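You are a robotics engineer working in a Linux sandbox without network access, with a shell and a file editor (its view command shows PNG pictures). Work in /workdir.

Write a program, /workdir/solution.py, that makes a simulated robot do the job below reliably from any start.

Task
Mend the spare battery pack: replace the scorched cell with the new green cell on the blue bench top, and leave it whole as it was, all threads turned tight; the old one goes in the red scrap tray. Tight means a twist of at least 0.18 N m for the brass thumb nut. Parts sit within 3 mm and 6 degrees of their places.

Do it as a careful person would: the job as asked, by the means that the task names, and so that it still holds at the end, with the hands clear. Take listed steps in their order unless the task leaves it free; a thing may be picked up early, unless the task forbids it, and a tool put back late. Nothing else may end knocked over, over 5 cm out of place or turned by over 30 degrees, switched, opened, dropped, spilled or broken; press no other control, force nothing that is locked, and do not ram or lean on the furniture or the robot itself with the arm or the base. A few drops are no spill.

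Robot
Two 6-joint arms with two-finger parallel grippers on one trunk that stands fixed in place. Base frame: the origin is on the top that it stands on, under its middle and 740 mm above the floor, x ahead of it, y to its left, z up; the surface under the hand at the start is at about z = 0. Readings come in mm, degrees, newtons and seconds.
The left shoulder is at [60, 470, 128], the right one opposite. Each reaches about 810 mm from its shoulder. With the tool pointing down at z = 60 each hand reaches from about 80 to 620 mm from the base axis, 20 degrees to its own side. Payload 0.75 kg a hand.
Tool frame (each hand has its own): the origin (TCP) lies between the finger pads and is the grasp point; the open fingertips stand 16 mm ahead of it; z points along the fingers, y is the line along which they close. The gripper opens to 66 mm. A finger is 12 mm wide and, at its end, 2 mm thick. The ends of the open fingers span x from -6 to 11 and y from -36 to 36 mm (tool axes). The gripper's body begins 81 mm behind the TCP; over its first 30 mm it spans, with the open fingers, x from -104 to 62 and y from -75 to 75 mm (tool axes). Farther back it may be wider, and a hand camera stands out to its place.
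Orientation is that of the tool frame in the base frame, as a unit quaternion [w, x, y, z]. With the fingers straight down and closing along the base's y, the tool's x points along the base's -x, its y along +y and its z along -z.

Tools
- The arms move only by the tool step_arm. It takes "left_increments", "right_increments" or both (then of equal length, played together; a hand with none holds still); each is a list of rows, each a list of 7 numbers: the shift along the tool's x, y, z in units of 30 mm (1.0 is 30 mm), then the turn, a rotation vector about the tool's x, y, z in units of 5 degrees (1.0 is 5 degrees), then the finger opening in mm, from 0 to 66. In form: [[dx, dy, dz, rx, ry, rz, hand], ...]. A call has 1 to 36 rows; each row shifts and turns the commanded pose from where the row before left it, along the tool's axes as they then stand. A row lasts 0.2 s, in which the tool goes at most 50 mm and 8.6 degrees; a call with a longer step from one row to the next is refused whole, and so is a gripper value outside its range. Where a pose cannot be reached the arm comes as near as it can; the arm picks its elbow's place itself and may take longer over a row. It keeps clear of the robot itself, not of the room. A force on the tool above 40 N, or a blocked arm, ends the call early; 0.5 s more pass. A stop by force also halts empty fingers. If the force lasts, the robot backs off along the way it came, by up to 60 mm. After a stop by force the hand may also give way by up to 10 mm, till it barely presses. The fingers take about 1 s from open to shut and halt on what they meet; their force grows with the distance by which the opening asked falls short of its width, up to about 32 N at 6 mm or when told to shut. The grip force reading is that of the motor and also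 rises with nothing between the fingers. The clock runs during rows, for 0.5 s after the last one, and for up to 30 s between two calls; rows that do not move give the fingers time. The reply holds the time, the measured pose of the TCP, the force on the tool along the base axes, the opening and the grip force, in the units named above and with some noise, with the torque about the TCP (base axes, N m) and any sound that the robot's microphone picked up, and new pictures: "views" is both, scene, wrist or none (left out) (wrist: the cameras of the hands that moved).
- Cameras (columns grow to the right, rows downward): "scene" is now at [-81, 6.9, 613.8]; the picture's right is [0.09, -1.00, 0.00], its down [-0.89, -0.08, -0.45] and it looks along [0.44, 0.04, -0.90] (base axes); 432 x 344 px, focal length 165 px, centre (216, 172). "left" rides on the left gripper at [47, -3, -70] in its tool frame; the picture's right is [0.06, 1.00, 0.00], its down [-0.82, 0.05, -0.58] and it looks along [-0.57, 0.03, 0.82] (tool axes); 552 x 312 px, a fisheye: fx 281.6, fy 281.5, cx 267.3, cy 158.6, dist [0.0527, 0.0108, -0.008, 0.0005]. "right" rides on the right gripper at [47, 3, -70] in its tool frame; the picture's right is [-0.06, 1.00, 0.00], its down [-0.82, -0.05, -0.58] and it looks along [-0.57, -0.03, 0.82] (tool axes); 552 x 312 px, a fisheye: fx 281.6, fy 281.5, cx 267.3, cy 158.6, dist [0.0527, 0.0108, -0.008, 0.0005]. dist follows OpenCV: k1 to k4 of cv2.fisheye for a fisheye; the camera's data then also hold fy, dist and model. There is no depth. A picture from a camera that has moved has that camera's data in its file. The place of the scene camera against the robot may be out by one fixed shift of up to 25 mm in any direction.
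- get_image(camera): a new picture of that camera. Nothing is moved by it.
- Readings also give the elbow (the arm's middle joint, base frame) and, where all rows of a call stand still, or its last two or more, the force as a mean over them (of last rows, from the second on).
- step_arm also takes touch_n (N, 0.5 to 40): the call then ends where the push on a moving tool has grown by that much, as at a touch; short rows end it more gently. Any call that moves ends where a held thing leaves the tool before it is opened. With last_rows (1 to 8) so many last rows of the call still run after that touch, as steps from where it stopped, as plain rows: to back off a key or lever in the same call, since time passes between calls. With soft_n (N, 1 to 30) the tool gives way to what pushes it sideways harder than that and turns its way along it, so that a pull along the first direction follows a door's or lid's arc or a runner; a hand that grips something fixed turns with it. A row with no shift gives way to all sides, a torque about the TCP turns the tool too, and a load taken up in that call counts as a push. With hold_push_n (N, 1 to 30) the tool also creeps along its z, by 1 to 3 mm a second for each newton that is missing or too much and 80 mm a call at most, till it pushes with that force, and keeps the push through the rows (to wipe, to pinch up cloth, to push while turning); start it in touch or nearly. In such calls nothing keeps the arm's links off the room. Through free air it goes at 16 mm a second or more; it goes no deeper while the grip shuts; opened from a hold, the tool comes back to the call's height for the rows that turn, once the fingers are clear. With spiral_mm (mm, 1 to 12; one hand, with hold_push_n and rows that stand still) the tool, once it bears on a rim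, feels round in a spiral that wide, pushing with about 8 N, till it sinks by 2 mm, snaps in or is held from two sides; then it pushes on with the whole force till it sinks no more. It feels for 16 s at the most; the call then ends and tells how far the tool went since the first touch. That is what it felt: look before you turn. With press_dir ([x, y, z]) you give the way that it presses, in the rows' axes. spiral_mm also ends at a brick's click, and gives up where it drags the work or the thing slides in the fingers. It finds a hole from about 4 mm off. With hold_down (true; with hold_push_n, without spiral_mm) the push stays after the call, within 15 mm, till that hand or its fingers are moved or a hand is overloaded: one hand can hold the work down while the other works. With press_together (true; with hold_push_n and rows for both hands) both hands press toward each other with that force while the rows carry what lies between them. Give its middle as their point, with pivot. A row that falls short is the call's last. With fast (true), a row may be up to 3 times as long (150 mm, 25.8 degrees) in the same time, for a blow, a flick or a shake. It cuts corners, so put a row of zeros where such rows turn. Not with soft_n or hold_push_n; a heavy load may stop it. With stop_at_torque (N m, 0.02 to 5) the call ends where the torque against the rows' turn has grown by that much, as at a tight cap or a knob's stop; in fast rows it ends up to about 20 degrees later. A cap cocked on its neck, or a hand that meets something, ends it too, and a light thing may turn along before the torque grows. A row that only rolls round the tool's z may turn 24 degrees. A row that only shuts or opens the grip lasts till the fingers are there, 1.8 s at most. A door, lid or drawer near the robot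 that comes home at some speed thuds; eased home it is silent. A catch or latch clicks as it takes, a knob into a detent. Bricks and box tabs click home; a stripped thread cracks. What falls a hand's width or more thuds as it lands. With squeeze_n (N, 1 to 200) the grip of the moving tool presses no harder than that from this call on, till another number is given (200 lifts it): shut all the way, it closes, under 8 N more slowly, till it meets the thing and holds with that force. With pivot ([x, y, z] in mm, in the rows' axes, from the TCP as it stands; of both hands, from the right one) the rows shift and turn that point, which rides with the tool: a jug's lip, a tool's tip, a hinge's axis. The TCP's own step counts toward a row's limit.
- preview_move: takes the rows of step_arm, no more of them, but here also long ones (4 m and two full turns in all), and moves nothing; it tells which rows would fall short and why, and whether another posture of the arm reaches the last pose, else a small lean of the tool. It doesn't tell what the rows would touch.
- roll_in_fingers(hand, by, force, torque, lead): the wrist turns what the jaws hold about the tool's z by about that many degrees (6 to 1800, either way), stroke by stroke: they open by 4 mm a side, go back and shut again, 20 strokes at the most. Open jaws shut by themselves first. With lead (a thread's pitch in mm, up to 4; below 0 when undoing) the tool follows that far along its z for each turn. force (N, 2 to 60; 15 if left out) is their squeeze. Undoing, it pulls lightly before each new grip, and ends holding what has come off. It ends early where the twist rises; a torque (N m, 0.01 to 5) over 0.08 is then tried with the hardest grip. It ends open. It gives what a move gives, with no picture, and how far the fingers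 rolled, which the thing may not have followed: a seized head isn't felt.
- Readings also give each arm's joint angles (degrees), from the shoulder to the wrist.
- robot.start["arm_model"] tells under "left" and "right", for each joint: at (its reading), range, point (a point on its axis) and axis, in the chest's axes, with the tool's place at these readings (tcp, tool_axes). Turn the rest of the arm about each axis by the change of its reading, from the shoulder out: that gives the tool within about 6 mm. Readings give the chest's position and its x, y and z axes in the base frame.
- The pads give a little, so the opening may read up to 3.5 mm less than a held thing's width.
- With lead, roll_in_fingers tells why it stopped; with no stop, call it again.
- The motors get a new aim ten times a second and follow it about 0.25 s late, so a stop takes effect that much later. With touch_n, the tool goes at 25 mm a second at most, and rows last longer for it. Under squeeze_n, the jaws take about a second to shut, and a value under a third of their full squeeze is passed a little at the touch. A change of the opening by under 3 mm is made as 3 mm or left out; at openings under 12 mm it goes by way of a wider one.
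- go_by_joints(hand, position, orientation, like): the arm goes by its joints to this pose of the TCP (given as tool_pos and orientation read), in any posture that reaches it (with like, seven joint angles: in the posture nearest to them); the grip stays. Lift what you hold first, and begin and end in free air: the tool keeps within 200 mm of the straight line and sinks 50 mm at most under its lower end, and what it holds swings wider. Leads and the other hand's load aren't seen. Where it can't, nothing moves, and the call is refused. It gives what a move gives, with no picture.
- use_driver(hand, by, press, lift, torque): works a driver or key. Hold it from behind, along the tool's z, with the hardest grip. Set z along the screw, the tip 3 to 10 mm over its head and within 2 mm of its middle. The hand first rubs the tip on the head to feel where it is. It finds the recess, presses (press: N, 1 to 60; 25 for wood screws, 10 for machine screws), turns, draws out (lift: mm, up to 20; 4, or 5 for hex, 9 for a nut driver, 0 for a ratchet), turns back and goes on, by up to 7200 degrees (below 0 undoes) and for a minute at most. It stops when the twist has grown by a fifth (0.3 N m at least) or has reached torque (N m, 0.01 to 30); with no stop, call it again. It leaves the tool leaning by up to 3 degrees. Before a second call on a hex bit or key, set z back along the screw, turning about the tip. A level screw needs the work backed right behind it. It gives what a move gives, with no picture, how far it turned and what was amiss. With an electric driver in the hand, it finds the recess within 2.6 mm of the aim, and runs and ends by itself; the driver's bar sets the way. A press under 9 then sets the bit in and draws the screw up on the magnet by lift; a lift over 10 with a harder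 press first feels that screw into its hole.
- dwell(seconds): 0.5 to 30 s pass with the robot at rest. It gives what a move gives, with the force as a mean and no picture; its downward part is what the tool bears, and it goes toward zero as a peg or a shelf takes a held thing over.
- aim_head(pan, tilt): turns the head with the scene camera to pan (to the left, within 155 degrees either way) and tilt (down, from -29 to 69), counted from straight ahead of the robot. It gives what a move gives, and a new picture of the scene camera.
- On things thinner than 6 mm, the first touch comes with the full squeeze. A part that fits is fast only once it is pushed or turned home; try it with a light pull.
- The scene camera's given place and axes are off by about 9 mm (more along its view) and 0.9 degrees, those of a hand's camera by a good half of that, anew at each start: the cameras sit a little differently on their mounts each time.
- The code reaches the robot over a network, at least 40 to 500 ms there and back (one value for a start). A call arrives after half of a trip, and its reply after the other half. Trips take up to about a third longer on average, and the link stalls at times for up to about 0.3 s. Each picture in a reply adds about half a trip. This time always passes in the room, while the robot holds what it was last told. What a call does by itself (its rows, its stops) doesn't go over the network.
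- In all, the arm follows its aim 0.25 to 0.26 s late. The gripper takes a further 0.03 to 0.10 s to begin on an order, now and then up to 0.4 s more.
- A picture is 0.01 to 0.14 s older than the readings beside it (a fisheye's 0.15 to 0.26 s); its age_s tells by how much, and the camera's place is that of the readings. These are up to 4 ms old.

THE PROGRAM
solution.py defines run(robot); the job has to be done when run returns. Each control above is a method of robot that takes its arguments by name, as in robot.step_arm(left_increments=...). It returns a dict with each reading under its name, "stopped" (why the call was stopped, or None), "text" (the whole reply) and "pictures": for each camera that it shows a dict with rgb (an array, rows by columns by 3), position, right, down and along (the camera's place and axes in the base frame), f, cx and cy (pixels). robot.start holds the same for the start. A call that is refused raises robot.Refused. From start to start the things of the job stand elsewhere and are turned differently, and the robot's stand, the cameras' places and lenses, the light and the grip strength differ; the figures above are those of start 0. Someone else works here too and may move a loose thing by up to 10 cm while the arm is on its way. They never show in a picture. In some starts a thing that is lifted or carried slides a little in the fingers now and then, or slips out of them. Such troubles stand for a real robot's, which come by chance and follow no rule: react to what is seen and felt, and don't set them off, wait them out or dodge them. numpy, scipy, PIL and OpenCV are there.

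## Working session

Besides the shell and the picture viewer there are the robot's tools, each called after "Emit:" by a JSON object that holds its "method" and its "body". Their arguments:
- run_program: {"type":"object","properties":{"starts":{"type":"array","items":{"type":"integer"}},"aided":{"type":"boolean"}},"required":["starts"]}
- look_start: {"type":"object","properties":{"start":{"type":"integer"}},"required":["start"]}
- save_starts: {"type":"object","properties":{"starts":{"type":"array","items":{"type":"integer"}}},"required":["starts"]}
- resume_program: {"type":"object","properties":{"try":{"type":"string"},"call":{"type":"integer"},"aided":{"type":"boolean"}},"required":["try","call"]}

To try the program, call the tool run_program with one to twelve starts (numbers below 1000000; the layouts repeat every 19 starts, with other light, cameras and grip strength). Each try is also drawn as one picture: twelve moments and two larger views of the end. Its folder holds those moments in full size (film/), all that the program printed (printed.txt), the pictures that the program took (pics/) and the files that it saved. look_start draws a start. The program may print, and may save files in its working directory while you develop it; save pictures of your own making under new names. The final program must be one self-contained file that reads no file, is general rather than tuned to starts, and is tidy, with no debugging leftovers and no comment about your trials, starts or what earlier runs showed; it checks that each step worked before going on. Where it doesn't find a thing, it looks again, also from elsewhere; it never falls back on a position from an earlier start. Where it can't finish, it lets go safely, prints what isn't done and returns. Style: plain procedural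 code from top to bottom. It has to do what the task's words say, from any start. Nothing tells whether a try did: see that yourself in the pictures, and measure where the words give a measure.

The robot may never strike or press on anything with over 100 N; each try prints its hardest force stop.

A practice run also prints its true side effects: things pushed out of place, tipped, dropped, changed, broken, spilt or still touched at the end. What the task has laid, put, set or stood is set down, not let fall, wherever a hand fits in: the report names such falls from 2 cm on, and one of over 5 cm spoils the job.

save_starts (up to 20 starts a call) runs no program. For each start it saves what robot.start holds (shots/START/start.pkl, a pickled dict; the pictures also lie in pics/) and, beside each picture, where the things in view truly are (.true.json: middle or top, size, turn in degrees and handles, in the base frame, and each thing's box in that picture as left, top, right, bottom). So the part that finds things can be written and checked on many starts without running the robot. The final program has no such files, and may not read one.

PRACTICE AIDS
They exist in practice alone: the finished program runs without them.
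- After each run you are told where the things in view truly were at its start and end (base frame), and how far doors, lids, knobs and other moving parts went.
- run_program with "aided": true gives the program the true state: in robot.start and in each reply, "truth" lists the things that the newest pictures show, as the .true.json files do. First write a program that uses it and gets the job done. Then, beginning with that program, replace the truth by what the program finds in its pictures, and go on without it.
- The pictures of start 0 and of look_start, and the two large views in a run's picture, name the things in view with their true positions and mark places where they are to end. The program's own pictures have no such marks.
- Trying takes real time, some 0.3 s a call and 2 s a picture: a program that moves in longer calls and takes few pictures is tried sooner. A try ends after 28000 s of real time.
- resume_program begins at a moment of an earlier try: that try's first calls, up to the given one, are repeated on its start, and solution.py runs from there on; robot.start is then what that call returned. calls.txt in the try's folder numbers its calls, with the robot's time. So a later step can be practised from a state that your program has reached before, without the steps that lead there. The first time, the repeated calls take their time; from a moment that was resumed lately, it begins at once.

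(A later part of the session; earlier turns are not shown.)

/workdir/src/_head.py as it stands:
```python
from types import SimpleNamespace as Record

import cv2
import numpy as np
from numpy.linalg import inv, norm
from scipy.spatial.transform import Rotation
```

```bash
cd /workdir; ls; wc -l src/*; cat dev/build.py; cat dev/devlog.py
```

```text
dev
pics
runs
shots
solution.py
src
start0
    8 src/_head.py
   60 src/a_geom.py
  178 src/b_edges.py
   21 src/c_parts.py
  108 src/d_arm.py
   81 src/e_vision.py
  162 src/f_find.py
  146 src/g_motion.py
  133 src/h_survey.py
  239 src/i_handle.py
  112 src/j_nuts.py
  112 src/k_cells.py
   98 src/l_run.py
 1458 total
import sys,glob,re
src=''.join(open(f).read() for f in ['/workdir/src/_head.py']+sorted(glob.glob('/workdir/src/[a-y]_*.py')))
a=dict(x.split('=') for x in sys.argv[1:] if '=' in x)
if 'final' in sys.argv: src=''.join(l for l in src.splitlines(True) if '#DEV' not in l)
else:
    res=(f"/workdir/runs/{a['run']}/job{a['step']}.pkl",int(a['step'])) if 'run' in a else None
    src+=f"\nRESUME={res}\nUNTIL={a.get('until',99)}\n"+open('/workdir/dev/devlog.py').read()
    if 'extra' in a: src+=open(a['extra']).read()
compile(src,'solution.py','exec'); open('/workdir/solution.py','w').write(src); print(len(src.splitlines()),'lines')
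# ---- development only
import pickle, time, traceback, os
np.set_printoptions(suppress=True, precision=2, linewidth=220)
DEV = Record(calls=0, t=0.0, truth=None, pics=[], force=0)
def log_note(*a): print(f'  [{DEV.calls}]', *a)
def log_call(arm, reply):
    DEV.calls += 1; DEV.t = reply['time_s']; DEV.F = reply[arm.name + '_ft_force']
    if arm.stopped: log_note('STOP', arm.name, arm.stopped[:110], DEV.F)
    for l in reply['text'].split('\n'):
        if any(k in l for k in ('sound', 'heard', 'short', 'click', 'thud', 'crack')): log_note('TEXT', l[:200])
    if reply.get('pictures'):
        DEV.truth = reply.get('truth')
        DEV.pics.append(dict(call=DEV.calls, name=arm.name, joints=arm.joints, width=arm.width, errors=arm.errors.copy(), hold=arm.hold, load=arm.load and arm.load.name, truth=DEV.truth, mount=arm.mount))
def fits_text(fits): return ' '.join('%.2f/%.2f/%d%s' % (f.share, f.colour, f.support, 't' if getattr(f, 'tracked', 0) else '') for f in sorted(fits, key=lambda f: -f.merit)[:3])
def log_fits(arm, picture, thing, fits, fit):
    DEV.pics[-1].setdefault('fits', []).append((thing.name, thing.shape, None if fit is None else fit.relative, None if thing.pose is None else inv(camera_of(arm, picture)) @ thing.pose))
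    if fit is None: log_note(arm.name[0], 'NO', thing.name, fits_text(fits)); return
    P = fit.pose; d = '' if thing.pose is None else gap(thing.pose, P)
    log_note(arm.name[0], thing.name, P[:3, 3].round(1), round(heading(P), 1), 'd', d, fits_text(fits), *(['e', fit.state[:6]] if thing.name == 'pack' else []))
def log_hold(arm, picture, fits, fit):
    DEV.pics[-1].setdefault('fits', []).append(('hold', arm.load.shape, None if fit is None else fit.relative, inv(mount_of(arm)) @ arm.hold))
    log_note(arm.name[0], 'hold', arm.load.name, 'w', arm.width, 'NO' if fit is None else gap(arm.hold, mount_of(arm) @ fit.relative), fits_text(fits))
def log_settle(arm, goal, points, attempt):
    log_note(arm.name[0], 'settle', attempt, gap(goal, tool_now(arm)), 'F', DEV.F)
def dev_start(robot, job):
    if RESUME is None: return job
    job, DEV.calls = pickle.load(open(RESUME[0], 'rb'))
    job.left.robot = job.right.robot = robot
    return job
def dev_skip(job, number, name):
    if RESUME and number < RESUME[1]: return True
    robot = job.left.robot; job.left.robot = job.right.robot = None
    pickle.dump((job, DEV.calls), open(f'job{number}.pkl', 'wb')); job.left.robot = job.right.robot = robot
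    print(f'== {number} {name} call {DEV.calls} t {DEV.t} cpu {time.process_time():.0f}')
    return number >= UNTIL
real_run = run
def run(robot):
    try: real_run(robot)
    except Exception: print(traceback.format_exc())
    pickle.dump(DEV.pics, open('pics.pkl', 'wb')); print('end call', DEV.calls, 't', DEV.t)
```

```bash
cd /workdir; cat src/_head.py src/a_geom.py src/b_edges.py src/c_parts.py
```

```text
from types import SimpleNamespace as Record

import cv2
import numpy as np
from numpy.linalg import inv, norm
from scipy.spatial.transform import Rotation


# ------------------------------------------------------------------ geometry
# Poses are 4 x 4 matrices in millimetres; angles are in degrees.

def rotation(vector):
    return cv2.Rodrigues(np.radians(np.asarray(vector, float)))[0]


def rotation_vector(matrix):
    return Rotation.from_matrix(matrix[:3, :3]).as_rotvec(degrees=True)


def pose(position=(0, 0, 0), turn=(0, 0, 0)):
    """A pose from a position and a rotation (a vector or a matrix)."""
    result = np.eye(4)
    result[:3, :3] = turn if np.ndim(turn) == 2 else rotation(turn)
    result[:3, 3] = position
    return result


def flat(x, y, z=0.0, yaw=0.0):
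    return pose((x, y, z), (0, 0, yaw))


def nudged(base, step):
    """The pose after a shift and a turn (six numbers) along its own axes."""
    return base @ pose(step[:3], step[3:])


def difference(base, other):
    """The six numbers that nudge base onto other."""
    between = inv(base) @ other
    return np.r_[between[:3, 3], rotation_vector(between)]


def raised(base, height):
    return flat(0, 0, height) @ base


def placed(base, points):
    return np.asarray(points, float) @ base[:3, :3].T + base[:3, 3]


def heading(base):
    return np.degrees(np.arctan2(base[1, 0], base[0, 0]))


def wrapped(angle):
    return (angle + 180) % 360 - 180


def tool_pose(position, yaw, pitch=0.0):
    """Fingers down, the camera looking toward yaw; pitch swings the fingers that way."""
    return flat(*position, yaw) @ pose(turn=(0, 180 - pitch, 0))


def squared(matrix):
    left, _, right = np.linalg.svd(np.array(matrix, float))
    return left @ right


# ------------------------------------------------------------------ shapes and their edges
# A shape is a list of upright blocks with rounded corners; one without height is a mark.
# A block's weight tells how much its edges count in a fit.

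NEAR_REACHES, WIDE_REACHES = (6, 4, 3, 2, 2), (11, 8, 5, 3.5, 2.5, 2, 2)


def block(half_x, half_y, corner, bottom, top, colour=None, x=0.0, weight=1.0):
    return Record(half=np.array([half_x, half_y], float), corner=corner, bottom=bottom, top=top,
                  colour=colour, middle=np.array([x, 0.0]), weight=weight)


def disc(radius, bottom, top, colour=None, x=0.0, weight=1.0):
    return block(radius, radius, radius, bottom, top, colour, x, weight)


def lifted(shape, height, x=0.0, weight=1.0):
    return [Record(**{**vars(b), "bottom": b.bottom + height, "top": b.top + height,
                      "middle": b.middle + (x, 0), "weight": b.weight * weight}) for b in shape]


def outline(b, spacing):
    """Points round a block and their outward normals, in plan."""
    inner = b.half - b.corner
    count = max(3, int(np.pi / 2 * b.corner / spacing * 1.5))
    points, normals = [], []
    for quarter, signs in enumerate(((1, 1), (-1, 1), (-1, -1), (1, -1))):
        angles = (quarter + (np.arange(count) + 0.5) / count) * np.pi / 2
        arc = np.c_[np.cos(angles), np.sin(angles)]
        side = np.array([-np.sin(quarter * np.pi / 2), np.cos(quarter * np.pi / 2)])
        length = 2 * inner[quarter % 2]
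        steps = int(length / spacing)
        along = np.outer((np.arange(steps) + 0.5) * length / max(steps, 1), (-side[1], side[0]))
        points += [inner * signs + b.corner * arc, inner * signs + b.corner * side + along]
        normals += [arc, np.tile(side, (steps, 1))]
    return np.vstack(points) + b.middle, np.vstack(normals)


def hidden_by(b, points, eye):
    """Which points does the block hide from the eye?"""
    rays = eye - points
    rays[np.abs(rays) < 1e-9] = 1e-9
    low = (np.r_[b.middle - b.half, b.bottom] + 0.05 - points) / rays
    high = (np.r_[b.middle + b.half, b.top] - 0.05 - points) / rays
    enter, leave = np.minimum(low, high).max(1), np.maximum(low, high).min(1)
    if b.corner == b.half[0]:
        offset = points[:, :2] - b.middle
        square = (rays[:, :2] ** 2).sum(1)
        nearest = -(offset * rays[:, :2]).sum(1) / square
        depth = nearest ** 2 - ((offset ** 2).sum(1) - b.corner ** 2) / square
        enter = np.maximum(enter, nearest - np.sqrt(np.maximum(depth, 0)))
        leave = np.minimum(leave, nearest + np.sqrt(np.maximum(depth, 0)))
    return (leave > np.maximum(enter, 0) + 1e-6) & (enter < 1)


def visible_edges(shape, eye, spacing=2.5):
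    """Points on the outlines and marks that the eye sees, with their directions and weights."""
    found = []
    for b in shape:
        if not b.weight:
            continue
        plan, normals = outline(b, spacing)
        facing = ((eye[:2] - plan) * normals).sum(1) > 0
        along = np.c_[-normals[:, 1], normals[:, 0], np.zeros(len(plan))]
        rims = [(b.top, facing != (eye[2] > b.top)), (b.bottom, facing != (eye[2] < b.bottom))]
        if b.top == b.bottom:
            rims = [(b.top, np.ones(len(plan), bool))]
        points = [np.c_[plan, np.full(len(plan), z)][shown] for z, shown in rims]
        directions = [along[shown] for _, shown in rims]
        heights = np.arange(b.bottom + spacing / 2, b.top, spacing)
        for k in np.flatnonzero(facing != np.roll(facing, 1)):
            centre = plan[k] - b.corner * normals[k]
            to_eye = eye[:2] - centre
            angle = np.arctan2(to_eye[1], to_eye[0]) + (-1 if facing[k] else 1) * np.arccos(
                min(1.0, b.corner / norm(to_eye)))
            rim = centre + b.corner * np.array([np.cos(angle), np.sin(angle)])
            points.append(np.c_[np.tile(rim, (len(heights), 1)), heights])
            directions.append(np.tile((0.0, 0.0, 1.0), (len(heights), 1)))
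        points, directions = np.vstack(points), np.vstack(directions)
        shown = np.ones(len(points), bool)
        for other in shape:
            if other is not b and other.top > other.bottom:
                shown &= ~hidden_by(other, points, eye)
        found.append((points[shown], directions[shown], np.full(shown.sum(), b.weight)))
    return [np.concatenate(part) for part in zip(*found)]


def project(picture, points):
    """Pixels of points given in the camera's axes."""
    lens = picture.lens
    radius = np.hypot(points[..., 0], points[..., 1]) + 1e-9
    if lens.get("model") == "fisheye":
        angle = np.arctan2(radius, points[..., 2])
        spread = angle * np.polyval([*lens["dist"][::-1], 1], np.minimum(angle, 1.4) ** 2)
    else:
        spread = radius / np.maximum(points[..., 2], 1e-3)
    focal = (lens["f"], lens.get("fy", lens["f"]))
    return points[..., :2] * (spread / radius)[..., None] * focal + (lens["cx"], lens["cy"])


def sample(image, pixels):
    grid = np.clip(pixels, -1e4, 1e4).astype(np.float32)
    return cv2.remap(image, grid if grid.ndim == 3 else grid[:, None], None, cv2.INTER_LINEAR)


def nearest_edges(picture, pixels, normals, reach):
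    """How far along each normal the likeliest edge lies, how strong it is and whether it can be seen."""
    steps = np.arange(-reach - 1, reach + 1.01, 0.5)
    lines = pixels[:, None] + steps[:, None] * normals[:, None]
    across = (normals[:, ::-1] * (1.2, -1.2))[:, None]
    profile = sum(sample(picture.rgb, lines + side * across) for side in (-1, 0, 1)) / 3
    slope = norm(profile[:, 2:] - profile[:, :-2], axis=2)
    steps, clear = steps[1:-1], sample(picture.clear, lines)[:, 1:-1] > 0.99
    peak = np.zeros_like(clear)
    peak[:, 1:-1] = (slope[:, 1:-1] >= slope[:, :-2]) & (slope[:, 1:-1] > slope[:, 2:])
    merit = (peak & clear) * np.sqrt(slope) * np.exp(-(steps / reach) ** 2)
    rows, best = np.arange(len(pixels)), np.clip(merit.argmax(1), 1, len(steps) - 2)
    before, top, after = (slope[rows, best + k] for k in (-1, 0, 1))
    offset = steps[best] + np.clip((before - after) / np.minimum(before - 2 * top + after, -1e-6), -2, 2) / 4
    return offset, top * (merit[rows, best] > 0), clear[:, len(steps) // 2]


def edge_pixels(picture, relative, points, directions):
    """Where edge points fall in the picture, and the directions across them there."""
    pixels = project(picture, placed(relative, points))
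    tangents = project(picture, placed(relative, points + 0.1 * directions)) - pixels
    return pixels, tangents[:, ::-1] * (1, -1) / (norm(tangents, axis=1, keepdims=True) + 1e-12)


def slide_to_edges(picture, shape, relative):
    """The shift along a long shape's x that best brings its crosswise edges onto the picture's."""
    points, directions, _ = visible_edges(shape, inv(relative)[:3, 3])
    crosswise = abs(directions[:, 0]) < 0.7
    shifts, scores = np.arange(-60, 60.1, 1.0), []
    for shift in shifts:
        pixels, normals = edge_pixels(picture, relative, points[crosswise] + (shift, 0, 0), directions[crosswise])
        step = norm(sample(picture.rgb, pixels + 1.5 * normals) - sample(picture.rgb, pixels - 1.5 * normals), axis=2)
        scores.append(((np.minimum(step / 25, 1) - 0.5) * sample(picture.clear, pixels)).sum())
    return shifts[np.argmax(scores)]


def fit_edges(picture, edges_for, seen_from, prior, covariance, start=None, reaches=NEAR_REACHES):
    """Adjust a state so that a shape's edges lie on the picture's.

    seen_from(state) is the shape's pose in the camera's axes, edges_for(eye) its edges.
    """
    stiffness = inv(covariance)
    state = np.array(prior if start is None else start, float)
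    result = Record(state=state, covariance=covariance, support=0.0, share=0.0)
    for reach in reaches:
        relative = seen_from(state)
        points, directions, worth = edges_for(inv(relative)[:3, 3])
        if len(points) < 8:
            return result
        pixels, normals = edge_pixels(picture, relative, points, directions)
        offsets, strength, clear = nearest_edges(picture, pixels, normals, reach)
        used = clear & (strength > 2.5)
        if used.sum() < 8:
            return result
        by_pose = np.stack([((project(picture, placed(nudged(relative, step), points)) - pixels)
                             * normals).sum(1) for step in np.eye(6) * 0.01], 1) / 0.01
        by_state = np.stack([difference(relative, seen_from(state + step))
                             for step in np.eye(len(state)) * 0.01], 1) / 0.01
        slopes, width = by_pose @ by_state, max(0.6, 0.3 * reach)
        trust = used * worth * np.minimum(strength / 12, 1) / width ** 2 / max(2, worth[used].sum() / 60)
        change = np.zeros(len(state))
        for _ in range(5):
            weights = trust / (1 + ((offsets - slopes @ change) / width) ** 2) ** 2
            normal = slopes.T @ (slopes * weights[:, None]) + stiffness
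            change = np.linalg.solve(normal, slopes.T @ (weights * offsets) - stiffness @ (state - prior))
        state = state + change
    agree = used * np.exp(-((offsets - slopes @ change) / 1.3) ** 2) * np.minimum(strength / 6, 1)
    crosswise = clear & (abs(directions[:, 0]) < 0.7)
    share = min(agree.sum() / clear.sum(), (agree[crosswise].sum() + 2) / (crosswise.sum() + 2))
    strain = (state - prior) @ stiffness @ (state - prior)
    return Record(state=state, covariance=inv(normal), share=share, support=share * agree.sum() - strain)



# ------------------------------------------------------------------ the things of the job
# Each shape has its origin under its middle and its x along its length.

STUD_X, STUD_TOP, CUP_TOP = (-92.0, 92.0), 126.0, 28.0
SLOT_X = (-60.0, -20.0, 20.0, 60.0)
SEAT = {"cell": 14.0, "spacer": 76.0, "board": 84.7, "hood": 14.0, "nut": 116.0}
CELL_LENGTH, CRADLE_HEIGHT, TRAY_FLOOR = 70.0, 22.0, 4.0
NUT_REST, NUT_TURNS = 122.0, 6.1

NUT = [disc(13.1, 1.5, 15), disc(12.5, 15.5, 15.5, "yellow", weight=0), disc(3.15, 16, 16, weight=2)]
HOOD = [block(110.6, 27.5, 4.4, 0.4, 102, "grey"), *(disc(3.7, 102, 102, x=x) for x in STUD_X)]
BOARD = [block(102.8, 18.9, 3.4, 5.3, 6.4, "green"), block(15.5, 12, 0.5, 6.4, 22.5, weight=0.4),
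         *(disc(3.6, 6.4, 6.4, x=x) for x in STUD_X)]
SPACER = [block(105, 22, 4.6, 0.2, 13.4, "yellow"), *(disc(9.3, 13.4, 13.4, x=x) for x in SLOT_X),
          *(disc(3.5, 13.4, 13.4, x=x) for x in STUD_X)]
NEW_CELL = [disc(16, 0.6, 55, "green"), disc(16, 55, 69.4, "red"), disc(13, 0, 0.6), disc(7, 69.4, 70.2)]
OLD_CELL = [disc(16, 0.6, 69.4, "brown")]
TRAY = [block(65, 55, 10, 1, 32, "red")]
BASE = [block(119.9, 45.8, 3.6, 3.3, 12, "dark"), *(disc(2.65, 14, STUD_TOP, x=x) for x in STUD_X),
        *(disc(18.7, 14, CUP_TOP, x=x, weight=0) for x in SLOT_X)]
```

```bash
cd /workdir; cat src/d_arm.py src/e_vision.py src/f_find.py
```

```text
# ------------------------------------------------------------------ the arms
# An arm's errors are twelve numbers: six for the joints' readings and six for the camera's mount.

JOINTS = [0, 1, 3, 4, 5, 6]
JOINT_DOUBT = (1.0, 1.0, 1.0, 2.5, 2.5, 4.0)
MOUNT_DOUBT = (4.0, 4.0, 6.0, 0.35, 0.35, 0.35)


def new_arm(robot, name):
    start = robot.start
    model, lens = start["arm_model"][name], start["pictures"][name]
    chest = np.array(start["chest position"])
    axes = np.array(model["axis"])[JOINTS]
    arm = Record(robot=robot, name=name, axes=axes / norm(axes, axis=1, keepdims=True),
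                 points=np.array(model["point"])[JOINTS] + chest,
                 home=np.array(model["at"])[JOINTS], limits=np.array(model["range"])[JOINTS],
                 home_tool=pose(model["tcp"] + chest, squared(model["tool_axes"]).T),
                 errors=np.zeros(12), doubt=np.diag(np.r_[JOINT_DOUBT, MOUNT_DOUBT, np.ones(6)] ** 2),
                 tracking=False, opening=66.0, load=None, hold=None)
    arm.shoulder = arm.points[1]
    take_readings(arm, start)
    arm.aim, arm.last_view = arm.joints, arm.joints
    camera = pose(lens["position"], squared([lens["right"], lens["down"], lens["along"]]).T)
    arm.mount = inv(forward(arm, arm.joints)) @ camera
    return arm


def chain(arm, joints):
    """The tool's pose, and how it shifts and turns for a degree of each joint."""
    moved, axes, points = np.eye(4), [], []
    for axis, point, angle in zip(arm.axes, arm.points, joints - arm.home):
        axes.append(moved[:3, :3] @ axis)
        points.append(placed(moved, point))
        turn = rotation(axis * angle)
        moved = moved @ pose(point - turn @ point, turn)
    tool = moved @ arm.home_tool
    return tool, np.c_[np.radians(np.cross(axes, tool[:3, 3] - points)), axes].T


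def forward(arm, joints):
    return chain(arm, joints)[0]


def gap(base, other):
    """The shift and turn from one pose to another, along the base frame's axes."""
    return np.r_[other[:3, 3] - base[:3, 3], rotation_vector(other[:3, :3] @ base[:3, :3].T)]


def take_readings(arm, reply):
    """Blend the rounded joint angles with the tool's pose into finer angles."""
    w, x, y, z = reply[arm.name + "_orientation"]
    read = pose(reply[arm.name + "_tool_pos"], Rotation.from_quat([x, y, z, w]).as_matrix())
    joints = np.array(reply[arm.name + "_joint angles"])[JOINTS]
    tool, slopes = chain(arm, joints)
    weights = 1 / np.repeat([0.08, 0.05, 0.035], [3, 3, 6])
    arm.joints = joints + np.linalg.lstsq(np.vstack([slopes, np.eye(6)]) * weights[:, None],
                                          np.r_[gap(tool, read), np.zeros(6)] * weights, rcond=None)[0]
    arm.width = reply[arm.name + "_gripper_width"]
    arm.twist = np.dot(reply[arm.name + "_torque"], tool[:3, 2])
    arm.stopped = reply.get("stopped")


def tool_now(arm):
    return forward(arm, arm.joints + arm.errors[:6])


def mount_of(arm, errors=None):
    return nudged(arm.mount, (arm.errors if errors is None else errors)[6:12])


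def camera_of(arm, picture, errors=None):
    errors = arm.errors if errors is None else errors
    return forward(arm, picture.joints + errors[:6]) @ mount_of(arm, errors)


def joints_for(arm, goal):
    """The joint readings at which the tool truly has this pose, with the elbow up; None out of reach."""
    joints = np.array([bearing(arm, goal[:3, 3]) * arm.axes[0, 2], 0, 80, 0, 95, 0.0])
    turn = forward(arm, joints)[:3, :3].T @ goal[:3, :3]
    joints[5] = -np.degrees(np.arctan2(turn[1, 0] - turn[0, 1], turn[0, 0] + turn[1, 1]))
    weights = np.repeat([1.0, 3.0], 3)
    for _ in range(40):
        tool, slopes = chain(arm, joints)
        miss, slopes = gap(tool, goal) * weights, slopes * weights[:, None]
        if norm(miss) < 0.01:
            return wrapped(joints - arm.errors[:6])
        step = np.linalg.solve(slopes.T @ slopes + 0.003 * np.eye(6), slopes.T @ miss)
        joints = joints + step * min(1, 20 / abs(step).max())
    return None


def bearing(arm, point):
    return np.degrees(np.arctan2(point[1] - arm.shoulder[1], point[0] - arm.shoulder[0]))


def radius_of(arm, point):
    return norm(np.asarray(point)[..., :2] - arm.shoulder[:2], axis=-1)


def strain_of(arm, goal):
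    """0 for a comfortable pose, more for one near full stretch or a joint's end."""
    joints = joints_for(arm, goal)
    if joints is None:
        return 1000.0
    stretch = norm(placed(goal, (0, 0, -200)) - arm.shoulder)
    beyond = np.maximum(arm.limits[:, 0] + 8 - joints, joints - arm.limits[:, 1] + 8)
    return max(stretch - 565, 0) + 10 * np.maximum(beyond, 0).sum()

# ------------------------------------------------------------------ pictures

def colour_maps(rgb):
    """For each colour a map that is 1 where the picture has it, balanced on the blue bench top."""
    red, green, blue = np.log(rgb + 6).transpose(2, 0, 1)
    warm, cool, light = red - green, blue - green, green - np.log(125)
    bench = (cool - warm > 0.2) & (abs(warm + 0.22) < 0.22) & (cool < 0.4) & (light > -0.7)
    if bench.mean() > 0.04:
        warm = warm - np.median(warm[bench]) - 0.22
        cool = cool - np.median(cool[bench]) + 0.13
        light = light - np.median(green[bench]) + np.log(125)
    plain = (abs(warm) < 0.2) & (abs(cool) < 0.22) & (cool - warm < 0.23)
    return {"blue": (cool - warm > 0.23) & (cool > 0.02) & (warm > -0.5) & (light > -0.9),
            "yellow": (cool < np.where(light > 0.35, -0.25, -0.75)) & (warm > -0.15) & (warm < 0.6),
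            "green": (warm < -0.5) & (cool < -0.1),
            "red": (warm > 0.7) & (cool > -0.5),
            "brown": (warm > 0.12) & (light < -0.45),
            "grey": plain & (light > -0.95) & (light < 0.25),
            "dark": (abs(warm) < 0.3) & (abs(cool) < 0.3) & (light < -0.55)}


def finger_lines(width, side):
    """A finger's outline as its camera sees it: root, two corners of the tip, knuckle, housing."""
    corners = np.array([(-40.0, 2.0, -108.0), (-0.3, 0.0, 15.3), (8.7, 0.0, 16.0), (22.0, 17.7, -38.9),
                        (22.0, 150.0, -38.9)])
    return (corners + (0, width / 2, 0)) * (1, side, 1)


def finger_edges(width):
    points, directions = [], []
    for side in (-1, 1):
        root, far, near, knuckle, _ = finger_lines(width, side)
        for start, end, length in ((far, root, 35), (far, near, 8), (near, knuckle, 45)):
            direction = (end - start) / norm(end - start)
            steps = np.arange(1.0, length, length / 14)
            points.append(start + steps[:, None] * direction)
            directions.append(np.tile(direction, (len(steps), 1)))
    points = np.vstack(points)
    return points, np.vstack(directions), np.ones(len(points))


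def mask_fingers(arm, picture):
    """Mark the part of the picture that the fingers leave clear."""
    covered = np.zeros(picture.rgb.shape[:2], np.uint8)
    for side in (-1, 1):
        corners = finger_lines(picture.width, side)
        line = np.vstack([np.linspace(a, b, 20) for a, b in zip(corners, corners[1:])])
        pixels = project(picture, placed(inv(mount_of(arm)), line))
        beyond = [(side * 2000, pixels[-1, 1]), (side * 2000, 2000), (pixels[0, 0], 2000)]
        cv2.fillPoly(covered, [np.vstack([pixels, beyond]).astype(np.int32)], 1)
    picture.clear = 1 - cv2.dilate(covered, np.ones((7, 7), np.uint8)).astype(np.float32)
    picture.clear[[0, 1, -2, -1]] = picture.clear[:, [0, 1, -2, -1]] = 0


def new_picture(arm, lens):
    rgb = cv2.GaussianBlur(np.asarray(lens["rgb"], np.float32), (0, 0), 0.7)
    picture = Record(lens=lens, rgb=rgb, colours=colour_maps(rgb), joints=arm.joints, width=arm.width)
    mask_fingers(arm, picture)
    return picture


def calibrate_mount(arm, pictures):
    """Find the camera's place on the hand from the dark fingers, which stand alike in all pictures."""
    blend = Record(lens=pictures[0].lens, rgb=np.max([p.rgb for p in pictures], 0),
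                   clear=np.ones_like(pictures[0].clear))
    edges = points, directions, _ = finger_edges(pictures[0].width)
    brightness = cv2.GaussianBlur(np.minimum(blend.rgb[..., 2], 110), (0, 0), 2)
    inside = placed(inv(arm.mount), points)
    inward = np.cross(inside, directions @ arm.mount[:3, :3])
    inward *= (np.sign((inward @ arm.mount[:3, :3].T)[:, 1] * points[:, 1]) / norm(inward, axis=1))[:, None]
    shifts = np.mgrid[-15:15.1:1.5, -15:15.1:1.5, -21:21.1:3].reshape(3, -1).T
    sides = [sample(brightness, project(blend, inside + step * inward - shifts[:, None])) for step in (-1, 1)]
    start = np.r_[shifts[abs(sides[0] - sides[1]).sum(1).argmax()], 0, 0, 0]
    fit = fit_edges(blend, lambda eye: edges, lambda state: inv(nudged(arm.mount, state)),
                    np.zeros(6), np.diag(MOUNT_DOUBT) ** 2, start)
    if fit.share > 0.5:
        arm.errors[6:], arm.doubt[6:12, 6:12] = fit.state, fit.covariance + np.diag([0.09] * 3 + [0] * 3)
        for picture in pictures:
            mask_fingers(arm, picture)
    return fit.share > 0.5

# ------------------------------------------------------------------ finding things

def new_thing(name, shape, turns):
    """turns: through how many degrees about the upright the thing has to be sought."""
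    return Record(name=name, shape=shape, turns=turns, pose=None, spot=None,
                  doubt=np.array([8, 8, 1.5, 0.6, 0.6, 4]))


def colour_probes(shape):
    """Points that should and should not show a colour: (colour, points, weight) for each group."""
    groups = []
    for b in shape:
        if b.colour is None:
            continue
        plan, normals = outline(b, b.half.sum() / 7)
        inside = np.vstack([plan - 3 * normals, (plan[::2] - b.middle) * (0.8, 0.4) + b.middle])
        inset = min(3, (b.top - b.bottom) / 4)
        for z in (b.bottom + inset, b.top - inset):
            for ring, weight in ((inside, 1.0), (plan + 5 * normals, -0.5)):
                groups.append((b.colour, np.c_[ring, np.full(len(ring), z)], weight / len(ring)))
    return groups


def telling(shape, colour, points, weight, eye):
    """Which probes tell something from this eye: inner ones not hidden, outer ones off the outline."""
    shown = np.ones(len(points), bool)
    for b in shape:
        if b.top > b.bottom and (b.colour == colour) == (weight < 0):
            shown &= ~hidden_by(b, points if weight > 0 else 3 * points - 2 * eye, eye)
    return points[shown]


def colour_votes(picture, colour, pixels):
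    """1 where the colour shows, -1 where it does not and 0 where nothing can be seen."""
    return sample((2 * picture.colours[colour].astype(np.float32) - 1) * picture.clear, pixels)


def colour_match(picture, shape, relative):
    """How well the colours agree with a shape at a pose in the camera's axes, from -1 to 1."""
    agreed, seen = 0.0, 1e-6
    for colour, points, weight in colour_probes(shape):
        points = telling(shape, colour, points, weight, inv(relative)[:3, 3])
        if len(points):
            pixels = project(picture, placed(relative, points))
            agreed += weight * colour_votes(picture, colour, pixels).sum()
            seen += abs(weight) * sample(picture.clear, pixels).sum()
    return agreed / seen


def search(picture, camera, thing, around, span, count=3):
    """The likeliest poses of a thing by its colours, shifted by up to span and turned from a pose."""
    cell = 2.0 if span < 130 else 4.0
    reach, size = int(140 / cell), 2 * int(span / cell) + 1
    steps = (np.arange(size + 2 * reach) - reach - size // 2) * cell
    yaws = np.arange(0, max(thing.turns, 1), 4.0) - thing.turns // 8 * 4
    scores, total, layers = np.zeros((len(yaws), size, size), np.float32), 1e-6, {}
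    origin, attitude = flat(*around[:3, 3]), pose(turn=around[:3, :3])
    for colour, points, weight in colour_probes(thing.shape):
        if weight > 0:
            points = telling(thing.shape, colour, points, weight, 1e5 * around[2, :3])
        points = placed(attitude, points)
        total += abs(weight) * len(points)
        turned = np.rint([placed(flat(0, 0, 0, yaw), points)[:, :2] / cell for yaw in yaws]).astype(int) + reach
        for k, height in enumerate(np.rint(points[:, 2] / 3) * 3):
            if (colour, height) not in layers:
                plane = np.stack(np.broadcast_arrays(steps[:, None], steps, height), -1)
                layers[colour, height] = colour_votes(
                    picture, colour, project(picture, placed(inv(camera) @ origin, plane)))
            layer = layers[colour, height] * np.float32(weight)
            for score, (i, j) in zip(scores, turned[:, k]):
                score += layer[i:i + size, j:j + size]
    steps = steps[reach:reach + size]
    best = scores.max(0) / total - 0.1 * np.hypot(steps[:, None], steps) / span
    poses = []
    while len(poses) < count and best.max() > 0.05:
        i, j = np.unravel_index(best.argmax(), best.shape)
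        poses.append(origin @ flat(steps[i], steps[j], 0, yaws[scores[:, i, j].argmax()]) @ attitude)
        best[np.hypot(steps[:, None] - steps[i], steps - steps[j]) < 14] = -1
    return poses


def rated(picture, shape, fit, relative):
    fit.relative, fit.colour = relative, colour_match(picture, shape, relative)
    fit.good = fit.share > 0.5 and fit.colour > 0.4 and fit.support > 8
    fit.merit = fit.support * max(fit.colour, 0)
    return fit


def fit_thing(arm, picture, thing, place, tracked=False):
    """Fit a thing's pose, and with it the arm's errors, to a picture."""
    doubt = arm.doubt.copy()
    if not tracked:
        upright = np.kron(np.eye(2), place[:3, :3])
        doubt[12:], doubt[:, 12:] = 0, 0
        doubt[12:, 12:] = upright.T @ np.diag(thing.doubt ** 2) @ upright
    moved = norm((picture.joints - arm.last_view)[:5])
    doubt += np.diag(np.r_[np.full(6, 0.0004 + 0.00001 * moved ** 2), np.zeros(6), 0.04, 0.04, 0, 0, 0, 0.01])

    def seen_from(state):
        return inv(camera_of(arm, picture, state)) @ nudged(place, state[12:])

    fit = fit_edges(picture, lambda eye: visible_edges(thing.shape, eye), seen_from,
                    np.r_[arm.errors, np.zeros(6)], doubt, reaches=NEAR_REACHES if tracked else WIDE_REACHES)
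    fit.pose, fit.tracked = nudged(place, fit.state[12:]), tracked
    return rated(picture, thing.shape, fit, seen_from(fit.state))


def locate(arm, picture, thing, span=110, around=None):
    """Update a thing's pose from a picture, if it shows there. Views of the pack also calibrate the arm."""
    is_pack = thing.name == "pack"
    starts = search(picture, camera_of(arm, picture), thing, thing.pose if around is None else around, span)
    fits = [fit_thing(arm, picture, thing, place) for place in starts]
    if fits and thing.shape[0].half[0] > 80:
        first = max(fits, key=lambda f: f.merit)
        shift = slide_to_edges(picture, thing.shape, first.relative)
        fits.append(fit_thing(arm, picture, thing, first.pose @ flat(shift, 0)))
    if thing.pose is not None:
        fits.append(fit_thing(arm, picture, thing, thing.pose, is_pack and arm.tracking))
        fits[-1].merit *= 1.15
    fit = max((f for f in fits if f.good), key=lambda f: f.merit, default=None)
    log_fits(arm, picture, thing, fits, fit)  #DEV
    if fit and is_pack:
        arm.errors, arm.doubt, arm.last_view, arm.tracking = fit.state[:12], fit.covariance, picture.joints, True
    if fit:
        thing.pose = camera_of(arm, picture) @ fit.relative
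    return fit


def locate_load(arm, picture):
    """Update how the held thing sits in the fingers; False if it does not show there."""
    shape, camera = arm.load.shape, inv(mount_of(arm))

    def attempt(hold, doubt):
        def seen_from(state):
            return camera @ pose(state[:3], state[3:]) @ hold

        fit = fit_edges(picture, lambda eye: visible_edges(shape, eye, 1.5), seen_from,
                        np.zeros(6), np.diag(doubt) ** 2)
        return rated(picture, shape, fit, seen_from(fit.state))

    fits = [attempt(arm.hold, (0.7, 0.7, 0.7, 0.7, 0.7, 1.0))]
    fits[0].merit *= 1.15
    if fits[0].share < 0.75 or norm(fits[0].state) > 1.5:
        fits += [attempt(pose((x, 0, z), (0, pitch, 0)) @ arm.hold, (2, 1, 2, 1, 3, 1))
                 for x in (0, -4, 4) for z in (0, 5, 10) for pitch in (0, -6, 6)]
    fit = max((f for f in fits if f.good), key=lambda f: f.merit, default=None)
    log_hold(arm, picture, fits, fit)  #DEV
    if fit:
        arm.hold = inv(camera) @ fit.relative
    return fit is not None


def mask_load(arm, picture):
    covered = np.zeros(picture.clear.shape, np.uint8)
    relative = inv(mount_of(arm)) @ arm.hold
    for b in arm.load.shape:
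        plan, _ = outline(b, 8)
        for z in np.linspace(b.bottom, b.top, int((b.top - b.bottom) / 6) + 2):
            pixels = project(picture, placed(relative, np.c_[plan, np.full(len(plan), z)]))
            cv2.fillPoly(covered, [np.clip(pixels, -3000, 3000).astype(np.int32)], 1)
    picture.clear = picture.clear * (1 - cv2.dilate(covered, np.ones((9, 9), np.uint8)))
```

```bash
cd /workdir; cat src/g_motion.py src/h_survey.py
```

```text
# ------------------------------------------------------------------ moving

class Trouble(Exception):
    """A step could not be done."""


def play(arm, rows, **options):
    reply = arm.robot.step_arm(**{arm.name + "_increments": [[float(v) for v in row] for row in rows]},
                               **options)
    take_readings(arm, reply)
    if arm.stopped:
        arm.aim = arm.joints
    log_call(arm, reply)  #DEV
    return reply


def still(arm, count=1):
    return [[0, 0, 0, 0, 0, 0, arm.opening]] * count


def set_opening(arm, opening, **options):
    if opening != arm.opening or options:
        arm.opening = opening
        play(arm, still(arm), **options)


def look(arm):
    return new_picture(arm, play(arm, still(arm), views="wrist")["pictures"][arm.name])


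def reach_for(arm, goal):
    joints = joints_for(arm, goal)
    if joints is None:
        raise Trouble(f"the {arm.name} arm cannot reach {np.round(goal[:3, 3])}")
    return joints


def path_poses(arm, start, end, count):
    """Poses on a line between two postures, bent round the trunk and the shoulder, rolling evenly."""
    first, last = forward(arm, start)[:3, 3], forward(arm, end)[:3, 3]
    poses = []
    for part in np.linspace(0, 1, count + 1):
        point = first + part * (last - first)
        for centre, room in ((np.zeros(2), 165), (arm.shoulder[:2], 240)):
            room = min(room, norm(first[:2] - centre), norm(last[:2] - centre))
            point[:2] = centre + (point[:2] - centre) * max(1, room / norm(point[:2] - centre))
        between = forward(arm, start + part * (end - start))
        swing = rotation((0, 0, bearing(arm, point) - bearing(arm, between[:3, 3])))
        poses.append(pose(point, swing @ between[:3, :3]))
    return poses


def drive(arm, aim, pace=30.0):
    """Move the commanded pose to that of these joint angles, by pace mm a row at most."""
    count, steps = 1, None
    while steps is None or norm(steps[:, :3], axis=1).max() > pace or norm(steps[:, 3:], axis=1).max() > 8:
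        poses = path_poses(arm, arm.aim, aim, count)
        steps = np.array([difference(a, b) for a, b in zip(poses, poses[1:])])
        count += 1 + count // 8
    rows = [[*step[:3] / 30, *step[3:] / 5, arm.opening] for step in steps]
    arm.aim = aim
    for first in range(0, len(rows), 36):
        play(arm, rows[first:first + 36])
        if arm.stopped:
            return False
    return True


def travel(arm, goal, pace=30.0):
    aim = reach_for(arm, goal)
    if not (drive(arm, aim, pace) or arm.load is not None and drive(arm, aim, pace)):
        raise Trouble(f"the {arm.name} arm was stopped on its way: {arm.stopped}")


def shift(arm, offset, pace=15.0):
    """Shift the tool from where it is, with the aim kept as far from it as it now is."""
    lag = arm.aim - arm.joints
    drive(arm, reach_for(arm, flat(*offset) @ tool_now(arm)) + lag, pace)


def rise(arm, height):
    if height > tool_now(arm)[2, 3] + 3:
        shift(arm, (0, 0, height - tool_now(arm)[2, 3]), 20.0)


def hop(arm, aim):
    """A short move by the joints, which repeats more exactly than rows do."""
    goal = forward(arm, aim)
    x, y, z, w = Rotation.from_matrix(goal[:3, :3]).as_quat().tolist()
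    try:
        reply = arm.robot.go_by_joints(hand=arm.name, position=goal[:3, 3].tolist(), orientation=[w, x, y, z],
                                       like=np.insert(aim, 2, 0).tolist())
    except arm.robot.Refused as refusal:
        print('REFUSED', refusal)  #DEV
        drive(arm, aim, 5.0)
        return
    take_readings(arm, reply)
    arm.aim = arm.joints if arm.stopped else aim
    log_call(arm, reply)  #DEV


def miss_of(arm, goal, points):
    """How far the farthest of some points that ride with the tool is from its place, across the upright."""
    offsets = placed(tool_now(arm), points) - placed(goal, points)
    return max(norm(offsets[:, :2], axis=1).max(), abs(offsets[:, 2]).max() / 2)


def settle(arm, goal, tolerance, points=((0, 0, 0),), back=(0, 0, 8)):
    """Bring the tool onto a pose in spite of sag and friction: each try comes from the same side."""
    wanted = reach_for(arm, goal)
    retreat = reach_for(arm, flat(*back) @ goal) - wanted
    retreat += np.where(abs(retreat) < 0.4, (0.6, 0, 0, 0.6, 0, 0.6), 0)
    if abs(wanted - arm.joints).max() > 8:
        drive(arm, wanted + retreat + arm.aim - arm.joints)
    lag = arm.aim - arm.joints
    for attempt in range(5):
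        hop(arm, wanted + lag + retreat)
        hop(arm, wanted + lag)
        if miss_of(arm, goal, points) < tolerance * (1 + 0.25 * attempt):
            break
        lag = lag + np.clip(wanted - arm.joints, -3, 3)
    log_settle(arm, goal, points, attempt)  #DEV


def glide(arm, goal, step=18.0):
    """Go on from a settled pose in short hops; returns how far the tool stays short of the goal."""
    start = goal.copy()
    start[:3, 3] = tool_now(arm)[:3, 3]
    way = goal[:3, 3] - start[:3, 3]
    direction, count = way / (norm(way) + 1e-9), int(norm(way) / step) + 1
    lag = arm.aim - arm.joints
    for left in np.linspace(1, 0, count + 1)[1:]:
        waypoint = flat(*(-left * way)) @ goal
        wanted = reach_for(arm, waypoint)
        hop(arm, wanted + lag)
        if gap(tool_now(arm), waypoint)[:3] @ direction > 3.5 or arm.stopped:
            break
        lag = lag + 0.6 * (wanted - arm.joints)
    log_settle(arm, goal, ((0, 0, 0),), 'glide')  #DEV
    return gap(tool_now(arm), goal)[:3] @ direction


def roll_rows(arm, angle):
    count = int(abs(angle) / 23.5) + 1
    return [[0, 0, 0, 0, 0, angle / count / 5, arm.opening]] * count

# ------------------------------------------------------------------ getting to know the bench

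SAFE_HEIGHT = 155.0
GRID_STEP = 5.0
GRID = np.mgrid[-120:620:GRID_STEP, -760:760:GRID_STEP].transpose(1, 2, 0)
LOOKOUTS = ((285, 350, 0), (250, 250, -95), (210, 290, 180))
MORE_LOOKOUTS = ((230, 120, -90), (280, 420, 70), (150, 220, -150), (300, 200, -30))


def lookout(arm, x, y, yaw):
    side = np.sign(arm.shoulder[1])
    return tool_pose((x, side * y, 305), side * yaw)


def go_home(arm):
    move_over(arm, lookout(arm, 290, 440, 0))


def sag_allowance(arm, goal):
    return 0.1 * max(radius_of(arm, placed(goal, (0, 0, -200))) - 400, 0)


def move_over(arm, goal):
    """Go to a pose; for more than a short way, pass over everything that stands on the bench."""
    here, goal = tool_now(arm), raised(goal, sag_allowance(arm, goal))
    hanging = 16.0 if arm.load is None else max(here[2, 3] - (here @ arm.hold)[2, 3], 16.0)
    height = SAFE_HEIGHT + hanging
    if norm(gap(here, goal)[:2]) > 25 or norm(gap(here, goal)[3:]) > 20:
        rise(arm, height)
        if goal[2, 3] < height - 3:
            travel(arm, raised(goal, height + sag_allowance(arm, goal) - goal[2, 3]))
    travel(arm, goal)


def viewpoint(arm, target, roll, offset, height):
    """A pose near a point from which the camera sees it just ahead of the fingertips."""
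    swing = bearing(arm, target)
    spot = placed(flat(*target[:2], 0, swing), (*offset, 0))[:2] - arm.shoulder[:2]
    spot = arm.shoulder[:2] + spot * np.clip(norm(spot), 260, 440) / norm(spot)
    tool = tool_pose((*spot * max(1, 170 / norm(spot)), height), swing + roll)
    sight = tool[:3, :3] @ rotation((0, -24, 0))[:, 2]
    toward = target - placed(tool, arm.mount[:3, 3])
    axis = np.cross(sight, toward / norm(toward))
    return pose(tool[:3, 3], rotation(np.degrees(axis)) @ tool[:3, :3])


def seek(arm, thing, around=None):
    """Look for a thing from high above its last place, then from all over the arm's side of the bench."""
    around = thing.pose if around is None else around
    views = [viewpoint(arm, around[:3, 3], roll, (-30, 0), 270) for roll in (0, 70)]
    for view in views + [lookout(arm, *spot) for spot in LOOKOUTS + MORE_LOOKOUTS]:
        if strain_of(arm, view) < 15:
            move_over(arm, view)
            picture = look(arm)
            if locate(arm, picture, thing, 120, around) or locate(arm, picture, thing, 420, around):
                return
    raise Trouble(f"the {thing.name} cannot be found")


def survey(job, arm):
    """Calibrate the arm on its own fingers and on the pack, and map the free bench top."""
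    set_opening(arm, 66.0)
    pictures, pack = [], job.pack
    for number, spot in enumerate(LOOKOUTS + MORE_LOOKOUTS, 1):
        travel(arm, lookout(arm, *spot), 45.0)
        pictures.append(look(arm))
        if number >= len(LOOKOUTS) and calibrate_mount(arm, pictures):
            break
    else:
        raise Trouble(f"the {arm.name} camera does not show its fingers")
    middle = flat(190, 130)
    if pack.pose is None and not any(locate(arm, picture, pack, 320, middle) for picture in pictures):
        seek(arm, pack, middle)
    seen = 0
    for roll, offset, height in ((-20, (-70, 0), 285), (-100, (-10, -70), 250), (-35, (-120, -90), 230),
                                 (35, (-120, 90), 275), (100, (0, 60), 245), (40, (-20, 0), 220)):
        view = viewpoint(arm, placed(pack.pose, (0, 0, 90)), roll, offset, height)
        if strain_of(arm, view) < 15:
            travel(arm, view, 45.0)
            pictures.append(look(arm))
            seen += locate(arm, pictures[-1], pack) is not None
    if seen < 2:
        seek(arm, pack)
    for picture in pictures:
        points = placed(inv(camera_of(arm, picture)), np.dstack([GRID, np.zeros(GRID.shape[:2])]))
        job.free |= (colour_votes(picture, "blue", project(picture, points)) > 0.9) & (norm(points, axis=2) < 700)


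def grid_cells(points):
    cells = np.rint((points[..., :2] - GRID[0, 0]) / GRID_STEP).astype(int)
    return np.clip(cells, 0, np.array(GRID.shape[:2]) - 1)


def room_map(job, but, taller_than):
    """For each cell of the bench map, the distance to the nearest obstacle."""
    free = job.free.astype(np.uint8)
    for thing in [job.pack, *job.parts.values(), *job.nuts]:
        if thing is not but and max(b.top for b in thing.shape) > taller_than:
            corners = grid_cells(placed(thing.pose, footprint(thing.shape)))
            cv2.fillConvexPoly(free, cv2.convexHull(corners[:, ::-1].astype(np.int32)), 0)
    return cv2.distanceTransform(free, cv2.DIST_L2, 5) * GRID_STEP


def footprint(shape):
    plan, _ = outline(shape[0], 12)
    return np.c_[np.vstack([plan, plan * (1, 0)]), np.zeros(2 * len(plan))]


def free_spot(job, arm):
    """The best pose on the bench for the held thing, with room for it and for the gripper above it."""
    thing, here = arm.load, tool_now(arm)
    grip = inv(arm.hold)
    body = placed(grip, np.mgrid[-104:63:20.75, -75:76:25, -81:-80].reshape(3, -1).T)
    room, headroom = room_map(job, thing, 0), room_map(job, thing, 60)
    spots = GRID[::2, ::2].reshape(-1, 2)
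    spots = spots[(abs(radius_of(arm, spots) - 335) < 115) & (spots[:, 1] * np.sign(arm.shoulder[1]) > 90)]
    bearings = bearing(arm, spots.T)
    roll_now = wrapped(heading(here) + 180 - bearing(arm, here[:3, 3]))
    best, best_score = None, -np.inf
    for yaw in range(0, 360, 10):
        turned = flat(0, 0, 0, yaw)
        clear, above = (area[tuple(grid_cells(spots[:, None] + placed(turned, points)[:, :2]).T)].min(0)
                        for area, points in ((room, footprint(thing.shape)), (headroom, body)))
        roll = wrapped(heading(turned @ grip) + 180 - bearings)
        score = (np.minimum(clear, 50) + 0.7 * np.minimum(above, 30) - 0.05 * abs(radius_of(arm, spots) - 320)
                 - 0.03 * norm(spots - here[:2, 3], axis=1) - 0.04 * abs(roll - roll_now))
        score[(clear < 24) | (above <= 0) | (abs(roll) > 150)] = -np.inf
        if score.max() > best_score:
            best, best_score = flat(*spots[score.argmax()], 0, yaw), score.max()
    if best is None:
        raise Trouble(f"the bench has no room for the {thing.name}")
    return best
```

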